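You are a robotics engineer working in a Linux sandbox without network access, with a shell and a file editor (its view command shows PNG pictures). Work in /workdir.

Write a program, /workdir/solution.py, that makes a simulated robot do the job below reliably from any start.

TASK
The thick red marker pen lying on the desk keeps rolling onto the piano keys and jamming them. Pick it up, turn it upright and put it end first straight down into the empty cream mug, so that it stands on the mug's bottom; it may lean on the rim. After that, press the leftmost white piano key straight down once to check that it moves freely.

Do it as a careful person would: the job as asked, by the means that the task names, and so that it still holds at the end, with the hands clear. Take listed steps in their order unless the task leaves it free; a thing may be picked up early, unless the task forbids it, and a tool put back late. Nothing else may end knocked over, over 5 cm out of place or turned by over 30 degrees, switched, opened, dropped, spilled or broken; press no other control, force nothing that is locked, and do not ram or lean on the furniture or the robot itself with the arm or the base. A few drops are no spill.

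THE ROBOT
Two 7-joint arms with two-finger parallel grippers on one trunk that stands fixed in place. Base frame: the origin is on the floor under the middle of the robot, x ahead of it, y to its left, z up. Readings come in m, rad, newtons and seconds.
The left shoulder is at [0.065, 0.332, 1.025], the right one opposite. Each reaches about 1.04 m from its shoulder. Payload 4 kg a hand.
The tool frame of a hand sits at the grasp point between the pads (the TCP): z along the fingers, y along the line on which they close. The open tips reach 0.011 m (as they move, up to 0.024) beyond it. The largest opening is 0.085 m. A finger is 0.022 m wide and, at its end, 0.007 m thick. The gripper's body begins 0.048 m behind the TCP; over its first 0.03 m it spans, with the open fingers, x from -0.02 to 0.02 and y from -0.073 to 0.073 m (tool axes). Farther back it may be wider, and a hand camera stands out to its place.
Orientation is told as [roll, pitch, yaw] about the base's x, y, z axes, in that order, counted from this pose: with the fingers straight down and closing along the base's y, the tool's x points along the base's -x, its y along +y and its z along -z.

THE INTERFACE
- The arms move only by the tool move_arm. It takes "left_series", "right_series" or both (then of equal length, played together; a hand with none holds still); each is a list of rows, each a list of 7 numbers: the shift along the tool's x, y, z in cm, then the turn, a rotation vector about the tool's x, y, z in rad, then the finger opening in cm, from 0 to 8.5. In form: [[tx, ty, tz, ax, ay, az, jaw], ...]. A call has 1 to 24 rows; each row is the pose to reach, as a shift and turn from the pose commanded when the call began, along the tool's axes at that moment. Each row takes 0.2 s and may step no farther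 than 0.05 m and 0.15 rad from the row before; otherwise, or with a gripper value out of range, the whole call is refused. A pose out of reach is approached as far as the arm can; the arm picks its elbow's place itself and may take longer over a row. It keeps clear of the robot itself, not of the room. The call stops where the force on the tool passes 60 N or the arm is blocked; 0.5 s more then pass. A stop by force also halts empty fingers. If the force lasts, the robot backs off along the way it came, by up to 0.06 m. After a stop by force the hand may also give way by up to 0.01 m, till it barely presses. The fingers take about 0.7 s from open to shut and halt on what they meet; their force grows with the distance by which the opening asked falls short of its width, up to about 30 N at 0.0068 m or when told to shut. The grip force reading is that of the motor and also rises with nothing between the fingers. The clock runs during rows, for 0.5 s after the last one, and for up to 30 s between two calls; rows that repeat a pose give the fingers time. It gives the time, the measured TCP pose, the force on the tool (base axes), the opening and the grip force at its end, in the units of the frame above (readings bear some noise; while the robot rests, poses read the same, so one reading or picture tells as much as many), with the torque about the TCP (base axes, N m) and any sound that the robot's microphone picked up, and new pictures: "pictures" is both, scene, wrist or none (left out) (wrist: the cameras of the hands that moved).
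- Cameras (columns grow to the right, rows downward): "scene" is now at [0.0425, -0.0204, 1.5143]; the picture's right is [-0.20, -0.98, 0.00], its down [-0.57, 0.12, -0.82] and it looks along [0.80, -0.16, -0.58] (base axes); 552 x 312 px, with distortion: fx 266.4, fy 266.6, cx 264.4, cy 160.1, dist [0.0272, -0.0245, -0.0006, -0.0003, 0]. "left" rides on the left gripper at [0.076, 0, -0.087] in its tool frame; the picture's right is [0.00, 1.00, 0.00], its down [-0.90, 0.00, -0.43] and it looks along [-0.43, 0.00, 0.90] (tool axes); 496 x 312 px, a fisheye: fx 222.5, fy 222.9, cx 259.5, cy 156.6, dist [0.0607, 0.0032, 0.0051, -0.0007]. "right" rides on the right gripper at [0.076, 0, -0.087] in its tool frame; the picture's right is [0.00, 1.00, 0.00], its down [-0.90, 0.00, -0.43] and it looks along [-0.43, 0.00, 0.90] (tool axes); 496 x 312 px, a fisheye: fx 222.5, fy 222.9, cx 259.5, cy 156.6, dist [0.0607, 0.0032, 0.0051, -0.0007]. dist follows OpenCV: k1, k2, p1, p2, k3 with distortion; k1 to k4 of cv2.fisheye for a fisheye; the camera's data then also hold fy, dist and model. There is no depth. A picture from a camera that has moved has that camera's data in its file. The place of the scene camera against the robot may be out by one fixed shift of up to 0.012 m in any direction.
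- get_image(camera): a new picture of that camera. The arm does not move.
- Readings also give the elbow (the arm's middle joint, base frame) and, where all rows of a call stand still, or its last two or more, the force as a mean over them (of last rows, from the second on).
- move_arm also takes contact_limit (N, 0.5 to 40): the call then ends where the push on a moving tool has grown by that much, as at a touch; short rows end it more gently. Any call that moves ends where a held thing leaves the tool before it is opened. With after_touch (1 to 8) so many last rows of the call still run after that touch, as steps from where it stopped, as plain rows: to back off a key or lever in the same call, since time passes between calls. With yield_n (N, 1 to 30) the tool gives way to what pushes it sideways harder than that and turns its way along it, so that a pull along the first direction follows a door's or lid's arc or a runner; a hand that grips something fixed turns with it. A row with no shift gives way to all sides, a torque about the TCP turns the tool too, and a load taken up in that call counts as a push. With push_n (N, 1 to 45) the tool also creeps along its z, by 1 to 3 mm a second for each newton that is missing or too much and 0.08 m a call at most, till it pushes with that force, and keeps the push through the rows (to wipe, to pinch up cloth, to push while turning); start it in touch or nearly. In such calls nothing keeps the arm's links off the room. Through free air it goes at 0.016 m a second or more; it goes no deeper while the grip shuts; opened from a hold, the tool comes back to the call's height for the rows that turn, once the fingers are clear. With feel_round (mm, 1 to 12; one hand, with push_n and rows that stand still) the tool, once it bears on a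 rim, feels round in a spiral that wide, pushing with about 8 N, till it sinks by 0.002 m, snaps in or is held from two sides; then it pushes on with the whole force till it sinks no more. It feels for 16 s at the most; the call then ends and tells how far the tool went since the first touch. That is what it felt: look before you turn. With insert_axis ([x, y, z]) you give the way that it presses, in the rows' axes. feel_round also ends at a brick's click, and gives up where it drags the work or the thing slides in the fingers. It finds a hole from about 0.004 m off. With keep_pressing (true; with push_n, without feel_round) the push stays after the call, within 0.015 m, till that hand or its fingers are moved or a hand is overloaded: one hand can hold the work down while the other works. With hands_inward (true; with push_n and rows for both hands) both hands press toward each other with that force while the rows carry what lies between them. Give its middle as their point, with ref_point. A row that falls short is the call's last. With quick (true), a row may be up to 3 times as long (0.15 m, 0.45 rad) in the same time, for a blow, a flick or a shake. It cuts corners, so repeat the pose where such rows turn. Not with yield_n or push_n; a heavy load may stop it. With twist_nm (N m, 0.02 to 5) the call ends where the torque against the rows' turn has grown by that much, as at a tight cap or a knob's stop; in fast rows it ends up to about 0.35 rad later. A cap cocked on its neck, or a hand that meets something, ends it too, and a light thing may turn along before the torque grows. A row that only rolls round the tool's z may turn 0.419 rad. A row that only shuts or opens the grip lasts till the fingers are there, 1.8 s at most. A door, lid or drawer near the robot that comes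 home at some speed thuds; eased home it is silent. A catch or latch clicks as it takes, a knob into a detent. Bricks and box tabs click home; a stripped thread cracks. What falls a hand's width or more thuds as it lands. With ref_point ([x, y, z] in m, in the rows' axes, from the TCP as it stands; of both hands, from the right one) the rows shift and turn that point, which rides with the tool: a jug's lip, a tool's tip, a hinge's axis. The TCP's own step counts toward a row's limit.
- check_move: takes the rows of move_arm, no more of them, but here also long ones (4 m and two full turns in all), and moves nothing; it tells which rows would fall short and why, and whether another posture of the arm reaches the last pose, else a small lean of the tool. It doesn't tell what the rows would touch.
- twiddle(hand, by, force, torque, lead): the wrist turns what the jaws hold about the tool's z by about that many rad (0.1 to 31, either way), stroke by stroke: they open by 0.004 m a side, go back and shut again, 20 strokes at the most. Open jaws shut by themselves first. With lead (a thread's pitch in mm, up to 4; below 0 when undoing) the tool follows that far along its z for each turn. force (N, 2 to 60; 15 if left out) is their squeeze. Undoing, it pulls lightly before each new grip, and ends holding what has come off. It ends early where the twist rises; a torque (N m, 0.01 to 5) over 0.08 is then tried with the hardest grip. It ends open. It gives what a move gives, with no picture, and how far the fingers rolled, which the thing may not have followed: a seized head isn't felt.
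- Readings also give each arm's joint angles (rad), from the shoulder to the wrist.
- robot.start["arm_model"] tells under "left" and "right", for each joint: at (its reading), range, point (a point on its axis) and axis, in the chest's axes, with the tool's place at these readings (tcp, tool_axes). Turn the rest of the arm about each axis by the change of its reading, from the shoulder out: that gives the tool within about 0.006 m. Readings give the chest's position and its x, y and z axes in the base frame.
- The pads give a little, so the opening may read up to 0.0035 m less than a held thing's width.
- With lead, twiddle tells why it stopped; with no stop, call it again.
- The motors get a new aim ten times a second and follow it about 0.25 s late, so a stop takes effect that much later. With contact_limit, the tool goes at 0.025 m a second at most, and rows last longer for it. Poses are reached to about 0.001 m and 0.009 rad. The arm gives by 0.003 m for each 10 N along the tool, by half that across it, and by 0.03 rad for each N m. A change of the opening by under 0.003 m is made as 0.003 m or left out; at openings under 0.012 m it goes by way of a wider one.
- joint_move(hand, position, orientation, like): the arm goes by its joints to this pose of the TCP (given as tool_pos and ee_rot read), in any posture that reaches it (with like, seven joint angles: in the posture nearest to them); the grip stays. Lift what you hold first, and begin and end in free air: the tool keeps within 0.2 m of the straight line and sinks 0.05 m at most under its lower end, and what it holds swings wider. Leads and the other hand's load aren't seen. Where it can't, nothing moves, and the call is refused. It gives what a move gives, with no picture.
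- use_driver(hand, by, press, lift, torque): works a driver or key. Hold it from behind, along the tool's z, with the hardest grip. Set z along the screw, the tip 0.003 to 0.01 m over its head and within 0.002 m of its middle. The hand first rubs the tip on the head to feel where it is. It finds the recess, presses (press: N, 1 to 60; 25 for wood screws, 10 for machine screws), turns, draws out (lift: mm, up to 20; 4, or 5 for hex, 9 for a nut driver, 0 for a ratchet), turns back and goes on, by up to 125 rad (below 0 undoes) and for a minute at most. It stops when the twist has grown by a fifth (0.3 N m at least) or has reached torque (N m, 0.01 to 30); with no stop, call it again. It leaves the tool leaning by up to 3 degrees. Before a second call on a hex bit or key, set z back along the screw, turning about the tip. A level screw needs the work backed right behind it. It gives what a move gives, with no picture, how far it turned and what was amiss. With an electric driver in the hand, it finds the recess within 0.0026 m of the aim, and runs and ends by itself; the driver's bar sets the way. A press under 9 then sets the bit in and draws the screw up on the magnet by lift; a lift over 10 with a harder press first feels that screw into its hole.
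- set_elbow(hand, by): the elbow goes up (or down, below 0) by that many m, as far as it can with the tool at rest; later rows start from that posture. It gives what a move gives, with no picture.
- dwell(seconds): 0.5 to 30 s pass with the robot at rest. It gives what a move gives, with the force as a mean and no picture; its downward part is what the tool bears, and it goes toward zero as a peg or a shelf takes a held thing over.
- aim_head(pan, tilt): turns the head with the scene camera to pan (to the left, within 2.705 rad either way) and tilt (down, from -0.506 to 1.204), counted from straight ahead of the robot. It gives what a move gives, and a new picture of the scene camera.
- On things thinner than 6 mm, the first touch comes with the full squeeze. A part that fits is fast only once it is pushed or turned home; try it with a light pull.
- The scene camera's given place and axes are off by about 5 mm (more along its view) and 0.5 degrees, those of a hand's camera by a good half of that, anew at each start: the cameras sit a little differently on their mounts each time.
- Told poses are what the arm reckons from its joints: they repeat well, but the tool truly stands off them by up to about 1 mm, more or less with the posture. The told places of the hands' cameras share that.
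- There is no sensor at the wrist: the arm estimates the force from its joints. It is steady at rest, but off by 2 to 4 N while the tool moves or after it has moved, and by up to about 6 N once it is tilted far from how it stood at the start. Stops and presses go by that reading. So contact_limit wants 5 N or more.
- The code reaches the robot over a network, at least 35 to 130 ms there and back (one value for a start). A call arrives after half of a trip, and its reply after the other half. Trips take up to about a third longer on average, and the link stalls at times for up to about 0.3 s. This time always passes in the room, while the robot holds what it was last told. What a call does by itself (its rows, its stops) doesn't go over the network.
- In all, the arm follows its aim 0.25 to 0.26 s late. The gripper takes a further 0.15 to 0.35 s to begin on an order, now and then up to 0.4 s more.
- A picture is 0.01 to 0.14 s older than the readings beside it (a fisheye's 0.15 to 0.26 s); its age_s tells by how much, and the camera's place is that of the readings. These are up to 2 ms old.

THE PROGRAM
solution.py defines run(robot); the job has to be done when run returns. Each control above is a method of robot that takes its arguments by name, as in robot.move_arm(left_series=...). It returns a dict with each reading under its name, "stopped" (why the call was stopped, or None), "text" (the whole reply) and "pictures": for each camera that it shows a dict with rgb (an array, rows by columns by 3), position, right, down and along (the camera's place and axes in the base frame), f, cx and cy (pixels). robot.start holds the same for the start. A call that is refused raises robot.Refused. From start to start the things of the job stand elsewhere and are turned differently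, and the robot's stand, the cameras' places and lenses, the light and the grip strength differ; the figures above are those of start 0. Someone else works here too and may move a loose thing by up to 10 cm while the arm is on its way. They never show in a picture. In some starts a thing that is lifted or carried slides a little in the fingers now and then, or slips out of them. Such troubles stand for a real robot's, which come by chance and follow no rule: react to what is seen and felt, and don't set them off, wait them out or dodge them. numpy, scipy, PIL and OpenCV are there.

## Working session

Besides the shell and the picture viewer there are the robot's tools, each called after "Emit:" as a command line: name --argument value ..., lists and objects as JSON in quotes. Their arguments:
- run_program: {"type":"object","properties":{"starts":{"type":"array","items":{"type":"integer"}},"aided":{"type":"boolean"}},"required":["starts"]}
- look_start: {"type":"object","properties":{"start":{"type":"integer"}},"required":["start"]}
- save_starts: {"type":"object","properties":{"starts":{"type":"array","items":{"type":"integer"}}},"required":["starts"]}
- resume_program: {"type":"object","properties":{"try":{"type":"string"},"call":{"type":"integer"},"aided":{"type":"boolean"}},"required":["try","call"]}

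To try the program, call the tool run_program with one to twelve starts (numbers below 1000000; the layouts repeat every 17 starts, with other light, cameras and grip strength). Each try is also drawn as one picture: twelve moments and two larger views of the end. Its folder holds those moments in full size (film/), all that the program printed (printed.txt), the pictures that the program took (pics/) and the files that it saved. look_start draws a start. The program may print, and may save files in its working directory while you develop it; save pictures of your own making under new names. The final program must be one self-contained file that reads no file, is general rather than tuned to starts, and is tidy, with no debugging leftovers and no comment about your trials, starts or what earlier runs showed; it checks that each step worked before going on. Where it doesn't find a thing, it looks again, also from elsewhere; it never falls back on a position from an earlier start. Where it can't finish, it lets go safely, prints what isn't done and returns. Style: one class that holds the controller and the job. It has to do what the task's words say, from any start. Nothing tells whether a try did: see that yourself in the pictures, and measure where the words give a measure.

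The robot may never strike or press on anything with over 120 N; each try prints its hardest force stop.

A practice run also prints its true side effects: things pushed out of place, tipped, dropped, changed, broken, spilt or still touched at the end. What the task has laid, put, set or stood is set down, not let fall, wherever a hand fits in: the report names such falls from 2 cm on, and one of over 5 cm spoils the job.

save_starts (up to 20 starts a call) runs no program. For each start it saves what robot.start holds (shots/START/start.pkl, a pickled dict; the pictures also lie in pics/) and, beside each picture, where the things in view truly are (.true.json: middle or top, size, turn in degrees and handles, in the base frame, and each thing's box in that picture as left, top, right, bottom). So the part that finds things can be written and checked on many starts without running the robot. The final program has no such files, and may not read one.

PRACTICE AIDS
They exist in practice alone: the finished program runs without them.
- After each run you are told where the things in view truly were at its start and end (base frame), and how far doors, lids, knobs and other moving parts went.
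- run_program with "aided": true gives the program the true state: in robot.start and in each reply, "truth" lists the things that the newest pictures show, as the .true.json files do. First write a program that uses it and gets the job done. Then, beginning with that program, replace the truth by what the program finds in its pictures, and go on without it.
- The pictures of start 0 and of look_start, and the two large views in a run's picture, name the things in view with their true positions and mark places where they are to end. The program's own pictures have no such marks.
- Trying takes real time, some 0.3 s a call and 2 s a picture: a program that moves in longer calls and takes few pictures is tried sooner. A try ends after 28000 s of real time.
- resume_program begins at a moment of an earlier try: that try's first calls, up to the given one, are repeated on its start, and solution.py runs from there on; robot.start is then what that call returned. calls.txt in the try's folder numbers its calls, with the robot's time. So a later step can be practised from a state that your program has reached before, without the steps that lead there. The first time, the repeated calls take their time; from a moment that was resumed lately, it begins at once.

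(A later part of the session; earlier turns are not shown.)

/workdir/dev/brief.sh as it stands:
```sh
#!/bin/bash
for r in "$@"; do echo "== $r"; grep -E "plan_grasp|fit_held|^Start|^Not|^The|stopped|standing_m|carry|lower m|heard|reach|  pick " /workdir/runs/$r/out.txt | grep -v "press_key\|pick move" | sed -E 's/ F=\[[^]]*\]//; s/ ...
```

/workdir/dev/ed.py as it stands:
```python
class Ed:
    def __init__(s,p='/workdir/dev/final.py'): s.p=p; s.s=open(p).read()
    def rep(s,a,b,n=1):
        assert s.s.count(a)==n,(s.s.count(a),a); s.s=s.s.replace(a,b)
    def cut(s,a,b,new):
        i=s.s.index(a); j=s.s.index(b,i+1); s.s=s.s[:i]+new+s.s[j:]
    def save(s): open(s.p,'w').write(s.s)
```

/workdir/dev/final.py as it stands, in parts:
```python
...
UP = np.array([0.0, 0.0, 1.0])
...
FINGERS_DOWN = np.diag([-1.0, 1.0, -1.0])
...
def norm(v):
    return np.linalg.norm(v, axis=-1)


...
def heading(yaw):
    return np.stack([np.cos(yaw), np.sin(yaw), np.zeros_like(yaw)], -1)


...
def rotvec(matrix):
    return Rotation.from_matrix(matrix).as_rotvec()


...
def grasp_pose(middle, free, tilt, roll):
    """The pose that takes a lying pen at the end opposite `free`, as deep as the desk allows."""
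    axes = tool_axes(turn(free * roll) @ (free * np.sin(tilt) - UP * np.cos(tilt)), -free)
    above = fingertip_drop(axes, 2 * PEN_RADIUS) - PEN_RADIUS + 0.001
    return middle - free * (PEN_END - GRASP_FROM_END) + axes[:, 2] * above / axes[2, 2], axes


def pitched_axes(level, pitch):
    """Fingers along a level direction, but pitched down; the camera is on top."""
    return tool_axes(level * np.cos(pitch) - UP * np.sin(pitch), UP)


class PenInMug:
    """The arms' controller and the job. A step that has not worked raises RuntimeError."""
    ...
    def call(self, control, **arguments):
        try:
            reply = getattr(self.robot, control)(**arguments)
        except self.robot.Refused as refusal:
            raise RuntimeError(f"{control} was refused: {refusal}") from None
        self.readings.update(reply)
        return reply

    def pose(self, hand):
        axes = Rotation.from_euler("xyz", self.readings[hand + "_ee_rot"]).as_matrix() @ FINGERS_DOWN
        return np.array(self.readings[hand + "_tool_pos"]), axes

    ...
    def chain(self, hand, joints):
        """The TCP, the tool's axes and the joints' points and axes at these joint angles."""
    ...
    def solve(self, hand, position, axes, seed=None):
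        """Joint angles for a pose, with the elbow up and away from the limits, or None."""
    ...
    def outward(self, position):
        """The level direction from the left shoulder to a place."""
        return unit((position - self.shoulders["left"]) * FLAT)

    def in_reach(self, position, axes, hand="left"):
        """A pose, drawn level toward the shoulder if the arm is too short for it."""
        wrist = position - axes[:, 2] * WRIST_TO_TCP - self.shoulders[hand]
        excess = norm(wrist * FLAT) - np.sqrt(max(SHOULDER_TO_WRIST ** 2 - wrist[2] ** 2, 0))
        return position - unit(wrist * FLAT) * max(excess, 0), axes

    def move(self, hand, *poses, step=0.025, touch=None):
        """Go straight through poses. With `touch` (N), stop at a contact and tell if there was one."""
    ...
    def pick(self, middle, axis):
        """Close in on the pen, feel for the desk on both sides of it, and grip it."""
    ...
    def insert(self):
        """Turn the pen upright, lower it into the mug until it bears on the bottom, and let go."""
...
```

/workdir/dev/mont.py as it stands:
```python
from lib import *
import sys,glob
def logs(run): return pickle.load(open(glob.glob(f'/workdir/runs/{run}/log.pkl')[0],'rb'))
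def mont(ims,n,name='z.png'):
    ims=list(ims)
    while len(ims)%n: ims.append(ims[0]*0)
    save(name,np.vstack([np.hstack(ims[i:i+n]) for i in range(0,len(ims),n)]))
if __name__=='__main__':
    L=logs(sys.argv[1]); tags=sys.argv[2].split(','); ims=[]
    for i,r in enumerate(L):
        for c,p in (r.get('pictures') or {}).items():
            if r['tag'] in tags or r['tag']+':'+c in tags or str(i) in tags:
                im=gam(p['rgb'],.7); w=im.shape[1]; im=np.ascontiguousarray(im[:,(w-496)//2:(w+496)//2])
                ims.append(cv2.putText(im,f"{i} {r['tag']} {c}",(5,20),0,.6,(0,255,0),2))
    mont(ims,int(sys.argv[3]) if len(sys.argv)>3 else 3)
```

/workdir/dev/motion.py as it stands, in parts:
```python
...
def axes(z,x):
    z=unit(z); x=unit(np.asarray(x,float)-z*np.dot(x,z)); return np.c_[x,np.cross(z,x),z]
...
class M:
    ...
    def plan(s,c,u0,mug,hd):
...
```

```bash
cd /workdir/dev; ./brief.sh 012_start107 012_start114 | cut -c1-140
```

```text
== 012_start107
       plan_grasp [-1, 0.8491, 0.0, [0.7305, 1.0091, 0.0192, 0.8654, 0.7614, 1.6299, 1.1029]]
Starting on the pen again: the pen does not lie where it was seen.
Starting on the pen again: joint_move was refused: it found no way there; nothing moved.
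       plan_grasp [-1, 0.8491, -0.1396, [0.7428, 1.1041, 0.0239, 0.6436, 0.7965, 1.6615, 1.0683]]
Starting on the pen again: joint_move was refused: it found no way there; nothing moved.
       plan_grasp [-1, 0.5873, -0.3665, [0.6902, 0.8057, 0.018, 1.1399, 0.7204, 1.1926, 0.8292]]
       pick [0.9293, [-0.1046, 0.0, 0.0292], [-0.9962, 0.0, 0.0872]]
43 carry 24 t=93.7 p=[0.695, 0.1171, 1.1366] w=0.0175 q=[0.37, 0.46, -0.08, 1.15, 0.3, 0.97, 0.85]  
44 carry 24 t=99.1 p=[0.7403, 0.1676, 1.155] w=0.0175 q=[-0.26, 0.4, -0.58, 1.72, -0.28, -0.11, 0.77]  
45 carry 10 t=101.6 p=[0.7586, 0.1877, 1.1573] w=0.0175 q=[-0.33, 0.57, -0.77, 1.88, -0.25, -0.74, 0.56]  
       fit_held_pen ('match 0.48 pitch 32.2 end -1', [[-0.0917, 0.0, 0.0918]], 'middle err mm (tool)', [3.5, -1.5, 4.8])
49 carry 24 t=111.2 p=[0.7531, 0.1873, 1.1696] w=0.0175 q=[-0.26, 0.4, -0.55, 1.67, -0.39, -0.07, 0.6]  
50 carry 15 t=114.7 p=[0.7505, 0.1862, 1.1764] w=0.0175 q=[0.36, 0.34, 0.22, 1.49, -0.28, 0.33, 0.24]  
       fit_held_pen ('match 0.46 pitch 30.4 end -1', [[-0.094, 0.0, 0.0869]], 'middle err mm (tool)', [4.5, -1.0, 1.9])
53 lower 23 t=120.9 p=[0.7506, 0.1851, 1.087] w=0.0175 q=[0.23, 0.42, 0.04, 1.67, -0.33, 0.05, 0.33]  
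56 lower 24 t=126.6 p=[0.7502, 0.1863, 1.0654] w=0.0175 q=[0.17, 0.45, -0.05, 1.71, -0.32, -0.03, 0.33] stopped in row 23 (left hand): TOUCH
       standing_match [0.9818999767303467]
== 012_start114
       plan_grasp [1, 0.8491, 0.0, [0.7069, 0.5701, 0.0169, 1.7556, 1.1181, 0.9236, 1.0716]]
Starting on the pen again: the pen does not lie where it was seen.
       plan_grasp [-1, 0.5873, 0.0, None]
Starting on the pen again: a pose is out of the left hand's reach.
       plan_grasp [-1, 0.5873, 0.0, None]
Starting on the pen again: a pose is out of the left hand's reach.
       plan_grasp [-1, 0.5873, 0.0, None]
Starting on the pen again: a pose is out of the left hand's reach.
       plan_grasp [-1, 0.5873, 0.0, None]
Starting on the pen again: a pose is out of the left hand's reach.
       plan_grasp [-1, 0.5873, 0.0, None]
Starting on the pen again: a pose is out of the left hand's reach.
       plan_grasp [-1, 0.5873, 0.0, None]
Starting on the pen again: a pose is out of the left hand's reach.
       plan_grasp [-1, 0.5873, 0.0, None]
Starting on the pen again: a pose is out of the left hand's reach.
       plan_grasp [-1, 0.5873, 0.0, None]
Starting on the pen again: a pose is out of the left hand's reach.
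       plan_grasp [-1, 0.5873, 0.0, None]
Starting on the pen again: a pose is out of the left hand's reach.
       plan_grasp [-1, 0.5873, 0.0, None]
Starting on the pen again: a pose is out of the left hand's reach.
       plan_grasp [-1, 0.5873, 0.0, None]
Starting on the pen again: a pose is out of the left hand's reach.
Not done: the pen does not stand in the mug; the leftmost key has not gone down
```

```bash
cd /workdir; grep -B3 -A1 "refused" runs/012_start107/out.txt | cut -c1-170; grep -B4 "does not lie" runs/012_start1*/out.txt | cut -c19-190; grep -n -i "refus" runs/*/calls.txt runs/*/printed.txt | cut -c1-150 | head; cd dev; python mont.py 012_start114 confirm_pen 3
```

```text
Starting on the pen again: the pen does not lie where it was seen.
12 clear_away move_arm left 8 t=33.2 p=[0.6008, 0.11, 1.1335] F=[-0.7, -1.2, 1.3] w=0.0421 q=[0.79, 0.89, 0.14, 0.53, 0.74, 1.96, 1.44]  
13 clear_away move_arm left 2 t=34.7 p=[0.6007, 0.1102, 1.1343] F=[-0.1, -1.7, 1.3] w=0.085 q=[0.79, 0.89, 0.14, 0.52, 0.74, 1.96, 1.44]  
Starting on the pen again: joint_move was refused: it found no way there; nothing moved.
14 clear_away move_arm left 2 t=35.9 p=[0.6008, 0.1102, 1.1343] F=[0.0, -1.8, 1.3] w=0.085 q=[0.79, 0.89, 0.14, 0.52, 0.74, 1.96, 1.44]  
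--
       fit_lying_pen [0.6562, [0.6875, 0.1208, 0.9372], [-0.2659, -0.964, 0.0]]
       fit_lying_pen [0.5696, [0.6844, 0.1331, 0.9372], [-0.2923, -0.9563, 0.0]]
       plan_grasp [-1, 0.8491, -0.1396, [0.7428, 1.1041, 0.0239, 0.6436, 0.7965, 1.6615, 1.0683]]
Starting on the pen again: joint_move was refused: it found no way there; nothing moved.
21 right_to_lookout joint_move right 0 t=54.2 p=[0.4593, -0.2706, 1.2597] F=[-4.6, 0.6, -1.2] w=0.085 q=[-0.57, 0.05, 0.14, 1.98, -1.38, 1.63, 2.05]  
out.txt-       fit_lying_pen [0.4613, [0.6473, 0.1742, 0.9333], [-0.3303, -0.9439, 0.0]]
out.txt-10 pick move_arm left 2 t=30.8 p=[0.6192, 0.0922, 0.9771] F=[-0.1, -1.7, 2.1] w=0.0421 q=[0.79, 1.01, 0.1, 0.78, 0.69, 1.7, 1.16]  
out.txt-11 confirm_pen pic left ([0.685, 0.136, 0.939], -107.0, 18, [0.792, 0.18, 0.977])
out.txt-       fit_lying_pen [0.4583, [0.6922, 0.1471, 0.9333], [-0.2683, -0.9633, 0.0]]
out.txt:Starting on the pen again: the pen does not lie where it was seen.

out.txt-       fit_lying_pen [0.5072, [0.6318, 0.1898, 0.9419], [0.8304, 0.5572, 0.0]]
out.txt-10 pick move_arm left 2 t=28.6 p=[0.5602, 0.1417, 0.9853] F=[-0.7, 1.3, 1.1] w=0.0422 q=[0.8, 0.5, 0.0, 1.77, 1.06, 1.01, 1.09]  
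out.txt-11 confirm_pen pic left ([0.644, 0.198, 0.939], 35.0, 0, [0.968, 0.134, 0.977])
out.txt-       fit_lying_pen [0.3701, [0.624, 0.1839, 0.9419], [0.8333, 0.5529, 0.0]]
out.txt:Starting on the pen again: the pen does not lie where it was seen.
runs/003_start14/printed.txt:1:/workdir/runs/003_start14 True ['Refused', 'start']
runs/012_start107/printed.txt:2:Starting on the pen again: joint_move was refused: it found no way there; nothing moved.
runs/012_start107/printed.txt:3:Starting on the pen again: joint_move was refused: it found no way there; nothing moved.
```

View /workdir/pics/z.png

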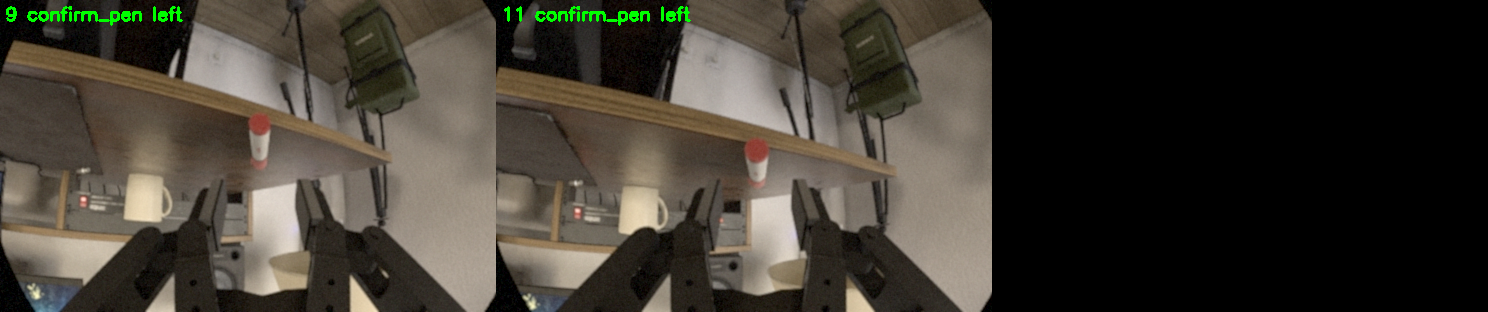

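```bash
cd /workdir/dev; cat > e1.py <<'E'
from ed import Ed
e=Ed()
e.cut('''    def swing(self, hand''','''    def set_jaw''','''    def straight_way(self, hand, position, axes, joints):
        """Places on the line to a pose, and axes that turn as the joints would, so that none meets a limit."""
        start, now = self.pose(hand)[0], self.joints(hand)
        shares = np.linspace(0, 1, int(max(norm(position - start) / 0.008, np.abs(joints - now).sum() / 0.1)) + 2)
        frames = [self.chain(hand, now + (joints - now) * share)[1] for share in shares[:-1]] + [axes]
        return start + (position - start) * shares[:, None], frames

    def swing(self, hand, position, axes, seed=None):
        """Go to a pose through free air: by the joints, or straight where the robot refuses that."""
        if norm(self.pose(hand)[0] - position) < 0.005 and norm(rotvec(self.pose(hand)[1] @ axes.T)) < 0.03:
            return
        joints = self.solve(hand, position, axes, seed)
        if joints is None:
            raise RuntimeError(f"a pose is out of the {hand} hand's reach")
        orientation = Rotation.from_matrix(axes @ FINGERS_DOWN).as_euler("xyz")
        try:
            stopped = self.call("joint_move", hand=hand, position=position.tolist(),
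                                orientation=orientation.tolist(), like=joints.tolist())["stopped"]
        except RuntimeError:
            way = zip(*self.straight_way(hand, position, axes, joints))
            stopped = self.move(hand, *(self.in_reach(place, frame, hand) for place, frame in way))
        if stopped:
            raise RuntimeError(stopped)

''')
e.cut('''        The hand turns as its joints would take it''','''        pen = self.pen_tip - self.pen_way''','''        Room is left at the mug for a pen that sags in the fingers.
        """
        joints = self.solve("left", position, axes, seed)
        if joints is None:
            raise RuntimeError("the pen cannot be brought there")
''')
e.cut('''        count = int(max(norm(position - start) / 0.008, np.abs(joints - now).sum() / 0.1)) + 2
''','''        for place, frame in zip(places, frames):''','''        places, frames = self.straight_way("left", position, axes, joints)
''')
e.rep("np.subtract.outer(range(count), range(count))","np.subtract.outer(range(len(places)), range(len(places)))")
e.save()
E
python e1.py; sed -n '/def carry/,/# The job/p' final.py
cat > /workdir/solution.py <<'E'
import sys
sys.path.insert(0,'/workdir/dev')
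import wrap, final, numpy as np
def run(robot):
    F=final; P=F.PenInMug; plan=P.plan_grasp; pick=P.pick; st={}; call=P.call
    def plan2(s,m,a):
        end,tilt,roll,j=plan(s,m,a)
        if 'done' in st: return end,tilt,roll,j
        jj=s.solve('left',*F.grasp_pose(m,end*a,.66,roll))
        if jj is None: st['done']=1; return end,tilt,roll,j
        st['fake']=(F.grasp_pose(m,end*a,.12,roll),s.solve('left',*F.grasp_pose(m,end*a,.12,roll)),.12)
        return end,.66,roll,jj
    def pick2(s,m,a):
        pick(s,m,a)
        if 'done' not in st:
            st['done']=1; (p,ax),j,t=st['fake']; s.grasp=(p,ax,j)
            s.pen_way=np.array([-np.cos(t),0,np.sin(t)]); s.pen_tip=F.UP*.02+s.pen_way*.105
    def call2(s,c,**k):
        if c=='joint_move' and robot.start['truth'] and st.setdefault('refuse',[t for t in robot.start['truth'] if t['name']=='mug'][0]['centre'][0]<.9): raise RuntimeError('fake')
        return call(s,c,**k)
    P.plan_grasp=plan2; P.pick=pick2; P.call=call2
    wrap.run(robot)
E
```

```text
    def carry(self, position, axes, seed=None):
        """Bring the pen to a pose or just over it, low over the desk and over the mug where that is near.

        Room is left at the mug for a pen that sags in the fingers.
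        """
        joints = self.solve("left", position, axes, seed)
        if joints is None:
            raise RuntimeError("the pen cannot be brought there")
        pen = self.pen_tip - self.pen_way * np.linspace(PEN_RADIUS, 2 * PEN_END - PEN_RADIUS, 8)[:, None]
        spheres = np.vstack([hand_spheres(2 * PEN_RADIUS), np.insert(pen, 3, PEN_RADIUS, 1)])
        sagged = np.vstack([np.insert(pen @ turn([0, sag, 0]).T, 3, PEN_RADIUS, 1) for sag in (0.25, 0.5, 0.75)])
        gap = max(CARRY_GAP, min(self.from_mug(*pose, spheres)[1].min()
                                 for pose in (self.pose("left"), (position, axes))))
        places, frames = self.straight_way("left", position, axes, joints)
        for place, frame in zip(places, frames):
            aside, height = self.from_mug(place, frame, np.vstack([spheres, sagged]))
            place[2] += np.max(MUG_HEIGHT + CARRY_GAP - height, where=aside < CARRY_GAP,
                               initial=gap - height[:len(spheres)].min())
        rows_apart = np.abs(np.subtract.outer(range(len(places)), range(len(places))))
        places[:, 2] = (places[:, 2] - 0.015 * rows_apart).max(1)
        self.move("left", *map(self.in_reach, places, frames), step=0.02)

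    # The job
```

Emit:
run_program --starts '[114,106]' --aided true

```text
start 114: the program ran to its end; ended at 135 s after 64 calls; force stops 0; side effects: none; picture: runs/013_start114/film.png
truly, at the start (base frame, m): marker pen middle [0.644, 0.198, 0.939], turned 35.0 degrees; mug middle [0.968, 0.134, 0.977], turned 62.0 degrees; bottom c piano key middle [0.574, -0.082, 0.869], turned to -0.0 degrees (shut 0.0, open 4.0); bottom f piano key middle [0.573, -0.152, 0.869], turned to -0.0 degrees (shut 0.0, open 4.0); bottom e piano key middle [0.574, -0.133, 0.869], turned to -0.0 degrees (shut 0.0, open 4.0); bottom d piano key middle [0.574, -0.107, 0.869], turned to -0.0 degrees (shut 0.0, open 4.0); bottom g piano key middle [0.572, -0.177, 0.869], turned to -0.0 degrees (shut 0.0, open 4.0); bottom a piano key middle [0.572, -0.202, 0.869], turned to -0.0 degrees (shut 0.0, open 4.0); bottom b piano key middle [0.573, -0.227, 0.869], turned to -0.0 degrees (shut 0.0, open 4.0); bottom d sharp piano key middle [0.61, -0.121, 0.878], turned to -0.0 degrees (shut 0.0, open 4.0); bottom f sharp piano key middle [0.61, -0.163, 0.878], turned to -0.0 degrees (shut 0.0, open 4.0); bottom c sharp piano key middle [0.61, -0.093, 0.878], turned to -0.0 degrees (shut 0.0, open 4.0); low c piano key middle [0.574, -0.246, 0.869], turned to -0.0 degrees (shut 0.0, open 4.0); bottom g sharp piano key middle [0.61, -0.189, 0.878], turned to -0.0 degrees (shut 0.0, open 4.0); modulation wheel middle [0.598, -0.039, 0.874], turned to 0.0 degrees (shut 0.0, open 40.0); bottom a sharp piano key middle [0.61, -0.216, 0.878], turned to -0.0 degrees (shut 0.0, open 4.0)
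truly, at the end (base frame, m): marker pen middle [0.963, 0.119, 1.004], turned -18.0 degrees; mug middle [0.968, 0.134, 0.977], turned 62.0 degrees; bottom c piano key middle [0.574, -0.082, 0.869], turned to -0.0 degrees (shut 0.0, open 4.0); low d piano key middle [0.574, -0.271, 0.869], turned to -0.0 degrees (shut 0.0, open 4.0); low c piano key middle [0.574, -0.246, 0.869], turned to -0.0 degrees (shut 0.0, open 4.0); low e piano key middle [0.574, -0.297, 0.869], turned to -0.0 degrees (shut 0.0, open 4.0); bottom b piano key middle [0.573, -0.227, 0.869], turned to -0.0 degrees (shut 0.0, open 4.0); low f piano key middle [0.573, -0.316, 0.869], turned to -0.0 degrees (shut 0.0, open 4.0); low c sharp piano key middle [0.61, -0.258, 0.878], turned to -0.0 degrees (shut 0.0, open 4.0); low d sharp piano key middle [0.61, -0.285, 0.878], turned to -0.0 degrees (shut 0.0, open 4.0); bottom a piano key middle [0.572, -0.202, 0.869], turned to -0.0 degrees (shut 0.0, open 4.0); low g piano key middle [0.572, -0.341, 0.869], turned to -0.0 degrees (shut 0.0, open 4.0); bottom a sharp piano key middle [0.61, -0.216, 0.878], turned to -0.0 degrees (shut 0.0, open 4.0); low f sharp piano key middle [0.61, -0.327, 0.878], turned to -0.0 degrees (shut 0.0, open 4.0); bottom g piano key middle [0.572, -0.177, 0.869], turned to -0.0 degrees (shut 0.0, open 4.0); low a piano key middle [0.572, -0.366, 0.869], turned to -0.0 degrees (shut 0.0, open 4.0)
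truly, parts that move: bottom c piano key turns from 0 (shut) to 4 (open) degrees: -0 at the start, -0 to 3.7 on the way, -0 at the end; bottom f piano key turns from 0 (shut) to 4 (open) degrees: -0 at the start, -0 to -0 on the way, -0 at the end; bottom e piano key turns from 0 (shut) to 4 (open) degrees: -0 at the start, -0 to -0 on the way, -0 at the end; bottom d piano key turns from 0 (shut) to 4 (open) degrees: -0 at the start, -0 to -0 on the way, -0 at the end; bottom g piano key turns from 0 (shut) to 4 (open) degrees: -0 at the start, -0 to -0 on the way, -0 at the end; bottom a piano key turns from 0 (shut) to 4 (open) degrees: -0 at the start, -0 to -0 on the way, -0 at the end; bottom b piano key turns from 0 (shut) to 4 (open) degrees: -0 at the start, -0 to -0 on the way, -0 at the end; bottom d sharp piano key turns from 0 (shut) to 4 (open) degrees: -0 at the start, -0 to -0 on the way, -0 at the end
Done: the pen is in the mug and the key moves.

start 106: the program ran to its end; ended at 235 s after 90 calls; force stops 0; side effects: none; picture: runs/013_start106/film.png
truly, at the start (base frame, m): marker pen middle [0.716, 0.104, 0.939], turned -72.0 degrees; mug middle [0.824, 0.164, 0.977], turned 85.0 degrees; bottom c piano key middle [0.524, -0.082, 0.869], turned to -0.0 degrees (shut 0.0, open 4.0); bottom d piano key middle [0.524, -0.107, 0.869], turned to -0.0 degrees (shut 0.0, open 4.0); bottom e piano key middle [0.524, -0.133, 0.869], turned to -0.0 degrees (shut 0.0, open 4.0); bottom f piano key middle [0.523, -0.152, 0.869], turned to -0.0 degrees (shut 0.0, open 4.0); bottom g piano key middle [0.522, -0.177, 0.869], turned to -0.0 degrees (shut 0.0, open 4.0); bottom c sharp piano key middle [0.56, -0.093, 0.878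], turned to -0.0 degrees (shut 0.0, open 4.0); bottom d sharp piano key middle [0.56, -0.121, 0.878], turned to -0.0 degrees (shut 0.0, open 4.0); bottom a piano key middle [0.522, -0.202, 0.869], turned to -0.0 degrees (shut 0.0, open 4.0); modulation wheel middle [0.548, -0.039, 0.874], turned to 0.0 degrees (shut 0.0, open 40.0); bottom f sharp piano key middle [0.56, -0.163, 0.878], turned to -0.0 degrees (shut 0.0, open 4.0); bottom g sharp piano key middle [0.56, -0.189, 0.878], turned to -0.0 degrees (shut 0.0, open 4.0); bottom b piano key middle [0.523, -0.227, 0.869], turned to -0.0 degrees (shut 0.0, open 4.0); pitch wheel middle [0.548, -0.004, 0.874], turned to 0.0 degrees (shut 0.0, open 40.0); bottom a sharp piano key middle [0.56, -0.216, 0.878], turned to -0.0 degrees (shut 0.0, open 4.0)
truly, at the end (base frame, m): marker pen middle [0.824, 0.147, 1.004], turned -18.0 degrees; mug middle [0.824, 0.164, 0.977], turned 85.0 degrees; bottom c piano key middle [0.524, -0.082, 0.869], turned to -0.0 degrees (shut 0.0, open 4.0); low c sharp piano key middle [0.56, -0.258, 0.878], turned to -0.0 degrees (shut 0.0, open 4.0); low d sharp piano key middle [0.56, -0.285, 0.878], turned to -0.0 degrees (shut 0.0, open 4.0); low d piano key middle [0.524, -0.271, 0.869], turned to -0.0 degrees (shut 0.0, open 4.0); low c piano key middle [0.524, -0.246, 0.869], turned to -0.0 degrees (shut 0.0, open 4.0); low e piano key middle [0.524, -0.297, 0.869], turned to -0.0 degrees (shut 0.0, open 4.0); bottom b piano key middle [0.523, -0.227, 0.869], turned to -0.0 degrees (shut 0.0, open 4.0); bottom a sharp piano key middle [0.56, -0.216, 0.878], turned to -0.0 degrees (shut 0.0, open 4.0); low f piano key middle [0.523, -0.316, 0.869], turned to -0.0 degrees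 (shut 0.0, open 4.0); low f sharp piano key middle [0.56, -0.327, 0.878], turned to -0.0 degrees (shut 0.0, open 4.0); bottom a piano key middle [0.522, -0.202, 0.869], turned to -0.0 degrees (shut 0.0, open 4.0); low g piano key middle [0.522, -0.341, 0.869], turned to -0.0 degrees (shut 0.0, open 4.0); bottom g sharp piano key middle [0.56, -0.189, 0.878], turned to -0.0 degrees (shut 0.0, open 4.0); low g sharp piano key middle [0.56, -0.353, 0.878], turned to -0.0 degrees (shut 0.0, open 4.0)
truly, parts that move: bottom c piano key turns from 0 (shut) to 4 (open) degrees: -0 at the start, -0 to 3.7 on the way, -0 at the end; bottom d piano key turns from 0 (shut) to 4 (open) degrees: -0 at the start, -0 to -0 on the way, -0 at the end; bottom e piano key turns from 0 (shut) to 4 (open) degrees: -0 at the start, -0 to -0 on the way, -0 at the end; bottom f piano key turns from 0 (shut) to 4 (open) degrees: -0 at the start, -0 to -0 on the way, -0 at the end; bottom g piano key turns from 0 (shut) to 4 (open) degrees: -0 at the start, -0 to -0 on the way, -0 at the end; bottom c sharp piano key turns from 0 (shut) to 4 (open) degrees: -0 at the start, -0 to -0 on the way, -0 at the end; bottom d sharp piano key turns from 0 (shut) to 4 (open) degrees: -0 at the start, -0 to -0 on the way, -0 at the end; bottom a piano key turns from 0 (shut) to 4 (open) degrees: -0 at the start, -0 to -0 on the way, -0 at the end
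Starting on the pen again: the pen does not lie where it was seen.
Done: the pen is in the mug and the key moves.
```

```bash
cd /workdir/dev; ./brief.sh 013_start114 013_start106 | cut -c1-140
```

```text
== 013_start114
       plan_grasp [1, 0.66, 0.0, [0.6064, 0.5299, 0.0129, 1.6627, 0.8332, 0.8671, 1.4178]]
       pick [0.9301, [-0.1042, 0.0, 0.0326], [-0.9928, 0.0, 0.1197]]
22 carry 24 t=54.2 p=[0.7452, 0.1489, 0.9933] w=0.0167 q=[0.27, 0.58, -0.05, 1.49, 0.33, 0.37, 1.08]  
23 carry 24 t=59.6 p=[0.9091, 0.1319, 1.1566] w=0.0167 q=[0.1, 0.73, -0.21, 1.17, -0.18, -0.04, 0.57]  
24 carry 6 t=61.4 p=[0.9501, 0.1265, 1.1589] w=0.0167 q=[0.09, 0.86, -0.28, 1.09, -0.3, -0.26, 0.5]  
       fit_held_pen ('match 0.63 pitch 22.2 end 1', [[-0.097, 0.0, 0.0657]], 'middle err mm (tool)', [6.5, 1.3, 0.9])
28 carry 21 t=71.5 p=[0.9413, 0.1235, 1.166] w=0.0167 q=[0.3, 0.81, 0.19, 0.86, -0.38, 0.3, 0.25]  
       fit_held_pen ('match 0.58 pitch 21.8 end 1', [[-0.0962, 0.0, 0.0627]], 'middle err mm (tool)', [7.6, 0.4, -1.9])
31 lower 23 t=77.4 p=[0.9409, 0.124, 1.0739] w=0.0167 q=[0.24, 0.87, 0.03, 1.04, -0.36, 0.04, 0.34]  
34 lower 24 t=81.9 p=[0.9406, 0.1232, 1.057] w=0.0167 q=[0.23, 0.89, -0.0, 1.07, -0.35, 0.0, 0.35] stopped in row 18 (left hand): TOUCH
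       standing_match [0.9979000091552734]
== 013_start106
       plan_grasp [1, 0.66, 0.2618, [0.0293, 0.6448, -0.0193, 1.4633, -0.8308, 0.7445, -1.2721]]
Starting on the pen again: the pen does not lie where it was seen.
       plan_grasp [1, 0.66, 0.0, [-0.1259, 0.7963, -0.0152, 1.1465, -0.7046, 1.1475, -1.5012]]
       pick [0.9295, [-0.1042, 0.0, 0.0326], [-0.9928, 0.0, 0.1197]]
43 carry 24 t=114.2 p=[0.7426, 0.1995, 1.1231] w=0.0168 q=[0.06, 0.54, -0.03, 1.06, -0.28, 1.0, -1.35]  
44 carry 24 t=119.8 p=[0.7867, 0.1675, 1.1488] w=0.0168 q=[0.43, 0.44, 0.24, 1.55, 0.33, 0.04, -0.95]  
45 carry 12 t=122.8 p=[0.8091, 0.1522, 1.1581] w=0.0168 q=[0.67, 0.6, 0.69, 1.71, 0.35, -0.6, -0.64]  
       fit_held_pen ('match 0.56 pitch 36.7 end 1', [[-0.0821, 0.0, 0.0884]], 'middle err mm (tool)', [3.8, -0.3, -1.4])
50 carry 24 t=139.1 p=[0.8066, 0.1529, 1.1618] w=0.0168 q=[0.55, 0.49, 0.38, 1.47, 0.42, 0.08, -0.58]  
51 carry 16 t=142.9 p=[0.804, 0.1519, 1.1687] w=0.0168 q=[0.1, 0.52, -0.22, 1.18, 0.22, 0.52, -0.14]  
       fit_held_pen ('match 0.60 pitch 35.7 end 1', [[-0.0833, 0.0, 0.0824]], 'middle err mm (tool)', [2.4, -0.0, -5.5])
54 lower 23 t=149.5 p=[0.8045, 0.1518, 1.0765] w=0.0168 q=[0.14, 0.57, -0.14, 1.39, 0.26, 0.25, -0.2]  
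57 lower 24 t=154.8 p=[0.8039, 0.1521, 1.0585] w=0.0168 q=[0.16, 0.59, -0.12, 1.42, 0.26, 0.2, -0.21] stopped in row 19 (left hand): TOUCH
       standing_match [0.9986000061035156]
```

```bash
cd /workdir/dev; cat > t_poses.py <<'E'
from lib import *
import final as F
from final import *
class R: start=start(3); Refused=ValueError
j=F.PenInMug(R); bad=[]
for x in np.arange(.68,1.09,.05):
  for y in np.arange(-.06,.31,.06):
    j.mug=np.array([x,y,.93]); f=[]
    for b in(1.0,.75,1.25):
        lv=heading(b); 
        if j.solve('right',*j.in_reach(j.mug+UP*.37-lv*.24,pitched_axes(lv,.4),'right')) is None: f.append(b)
    o=j.outward(j.mug)
    for a in(-.045,.045):
        pl=j.mug+UP*.23-o*.045+np.cross(UP,o)*a
        if j.solve('left',*j.in_reach(pl,pitched_axes(j.outward(pl),.55))) is None: f.append(a)
    t=[d for d in(5,10,15,20,25,30,38) if j.solve('left',j.mug+UP*.24,pitched_axes(o,np.radians(d))) is not None]
    if f or len(t)<3: print(round(x,2),round(y,2),f,t)
E
python t_poses.py; awk 'length>118{print FILENAME": "FNR": "length}' final.py; python -m pyflakes final.py 2>&1 | head -3; python - <<'E'
import re,ast
s=open('/workdir/dev/final.py').read()
names=set(re.findall(r'\b[A-Z][A-Z_]{2,}\b',s))|{n.name for n in ast.walk(ast.parse(s)) if isinstance(n,ast.FunctionDef)}
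print([n for n in names if len(re.findall(r'\b'+n+r'\b',s))<2], len(s.split('\n')))
E
```

```text
0.98 -0.06 [] [5, 10]
1.03 -0.06 [] []
1.03 0.0 [] []
1.03 0.06 [] [5]
1.03 0.12 [] [5, 10]
1.08 -0.06 [] []
1.08 0.0 [] []
1.08 0.06 [] []
1.08 0.12 [] []
1.08 0.18 [] []
1.08 0.24 [] []
1.08 0.3 [] []
final.py: 598: 119
final.py: 806: 120
final.py: 858: 119
python3.13: No module named pyflakes
['__init__', 'CC_STAT_AREA', 'run'] 863
```

```bash
cd /workdir; cp dev/final.py solution.py; grep -n "truth\|open(\|import" solution.py
```

```text
7:import itertools
9:import cv2
10:import numpy as np
11:from scipy.ndimage import map_coordinates
12:from scipy.optimize import least_squares
13:from scipy.spatial.transform import Rotation
```

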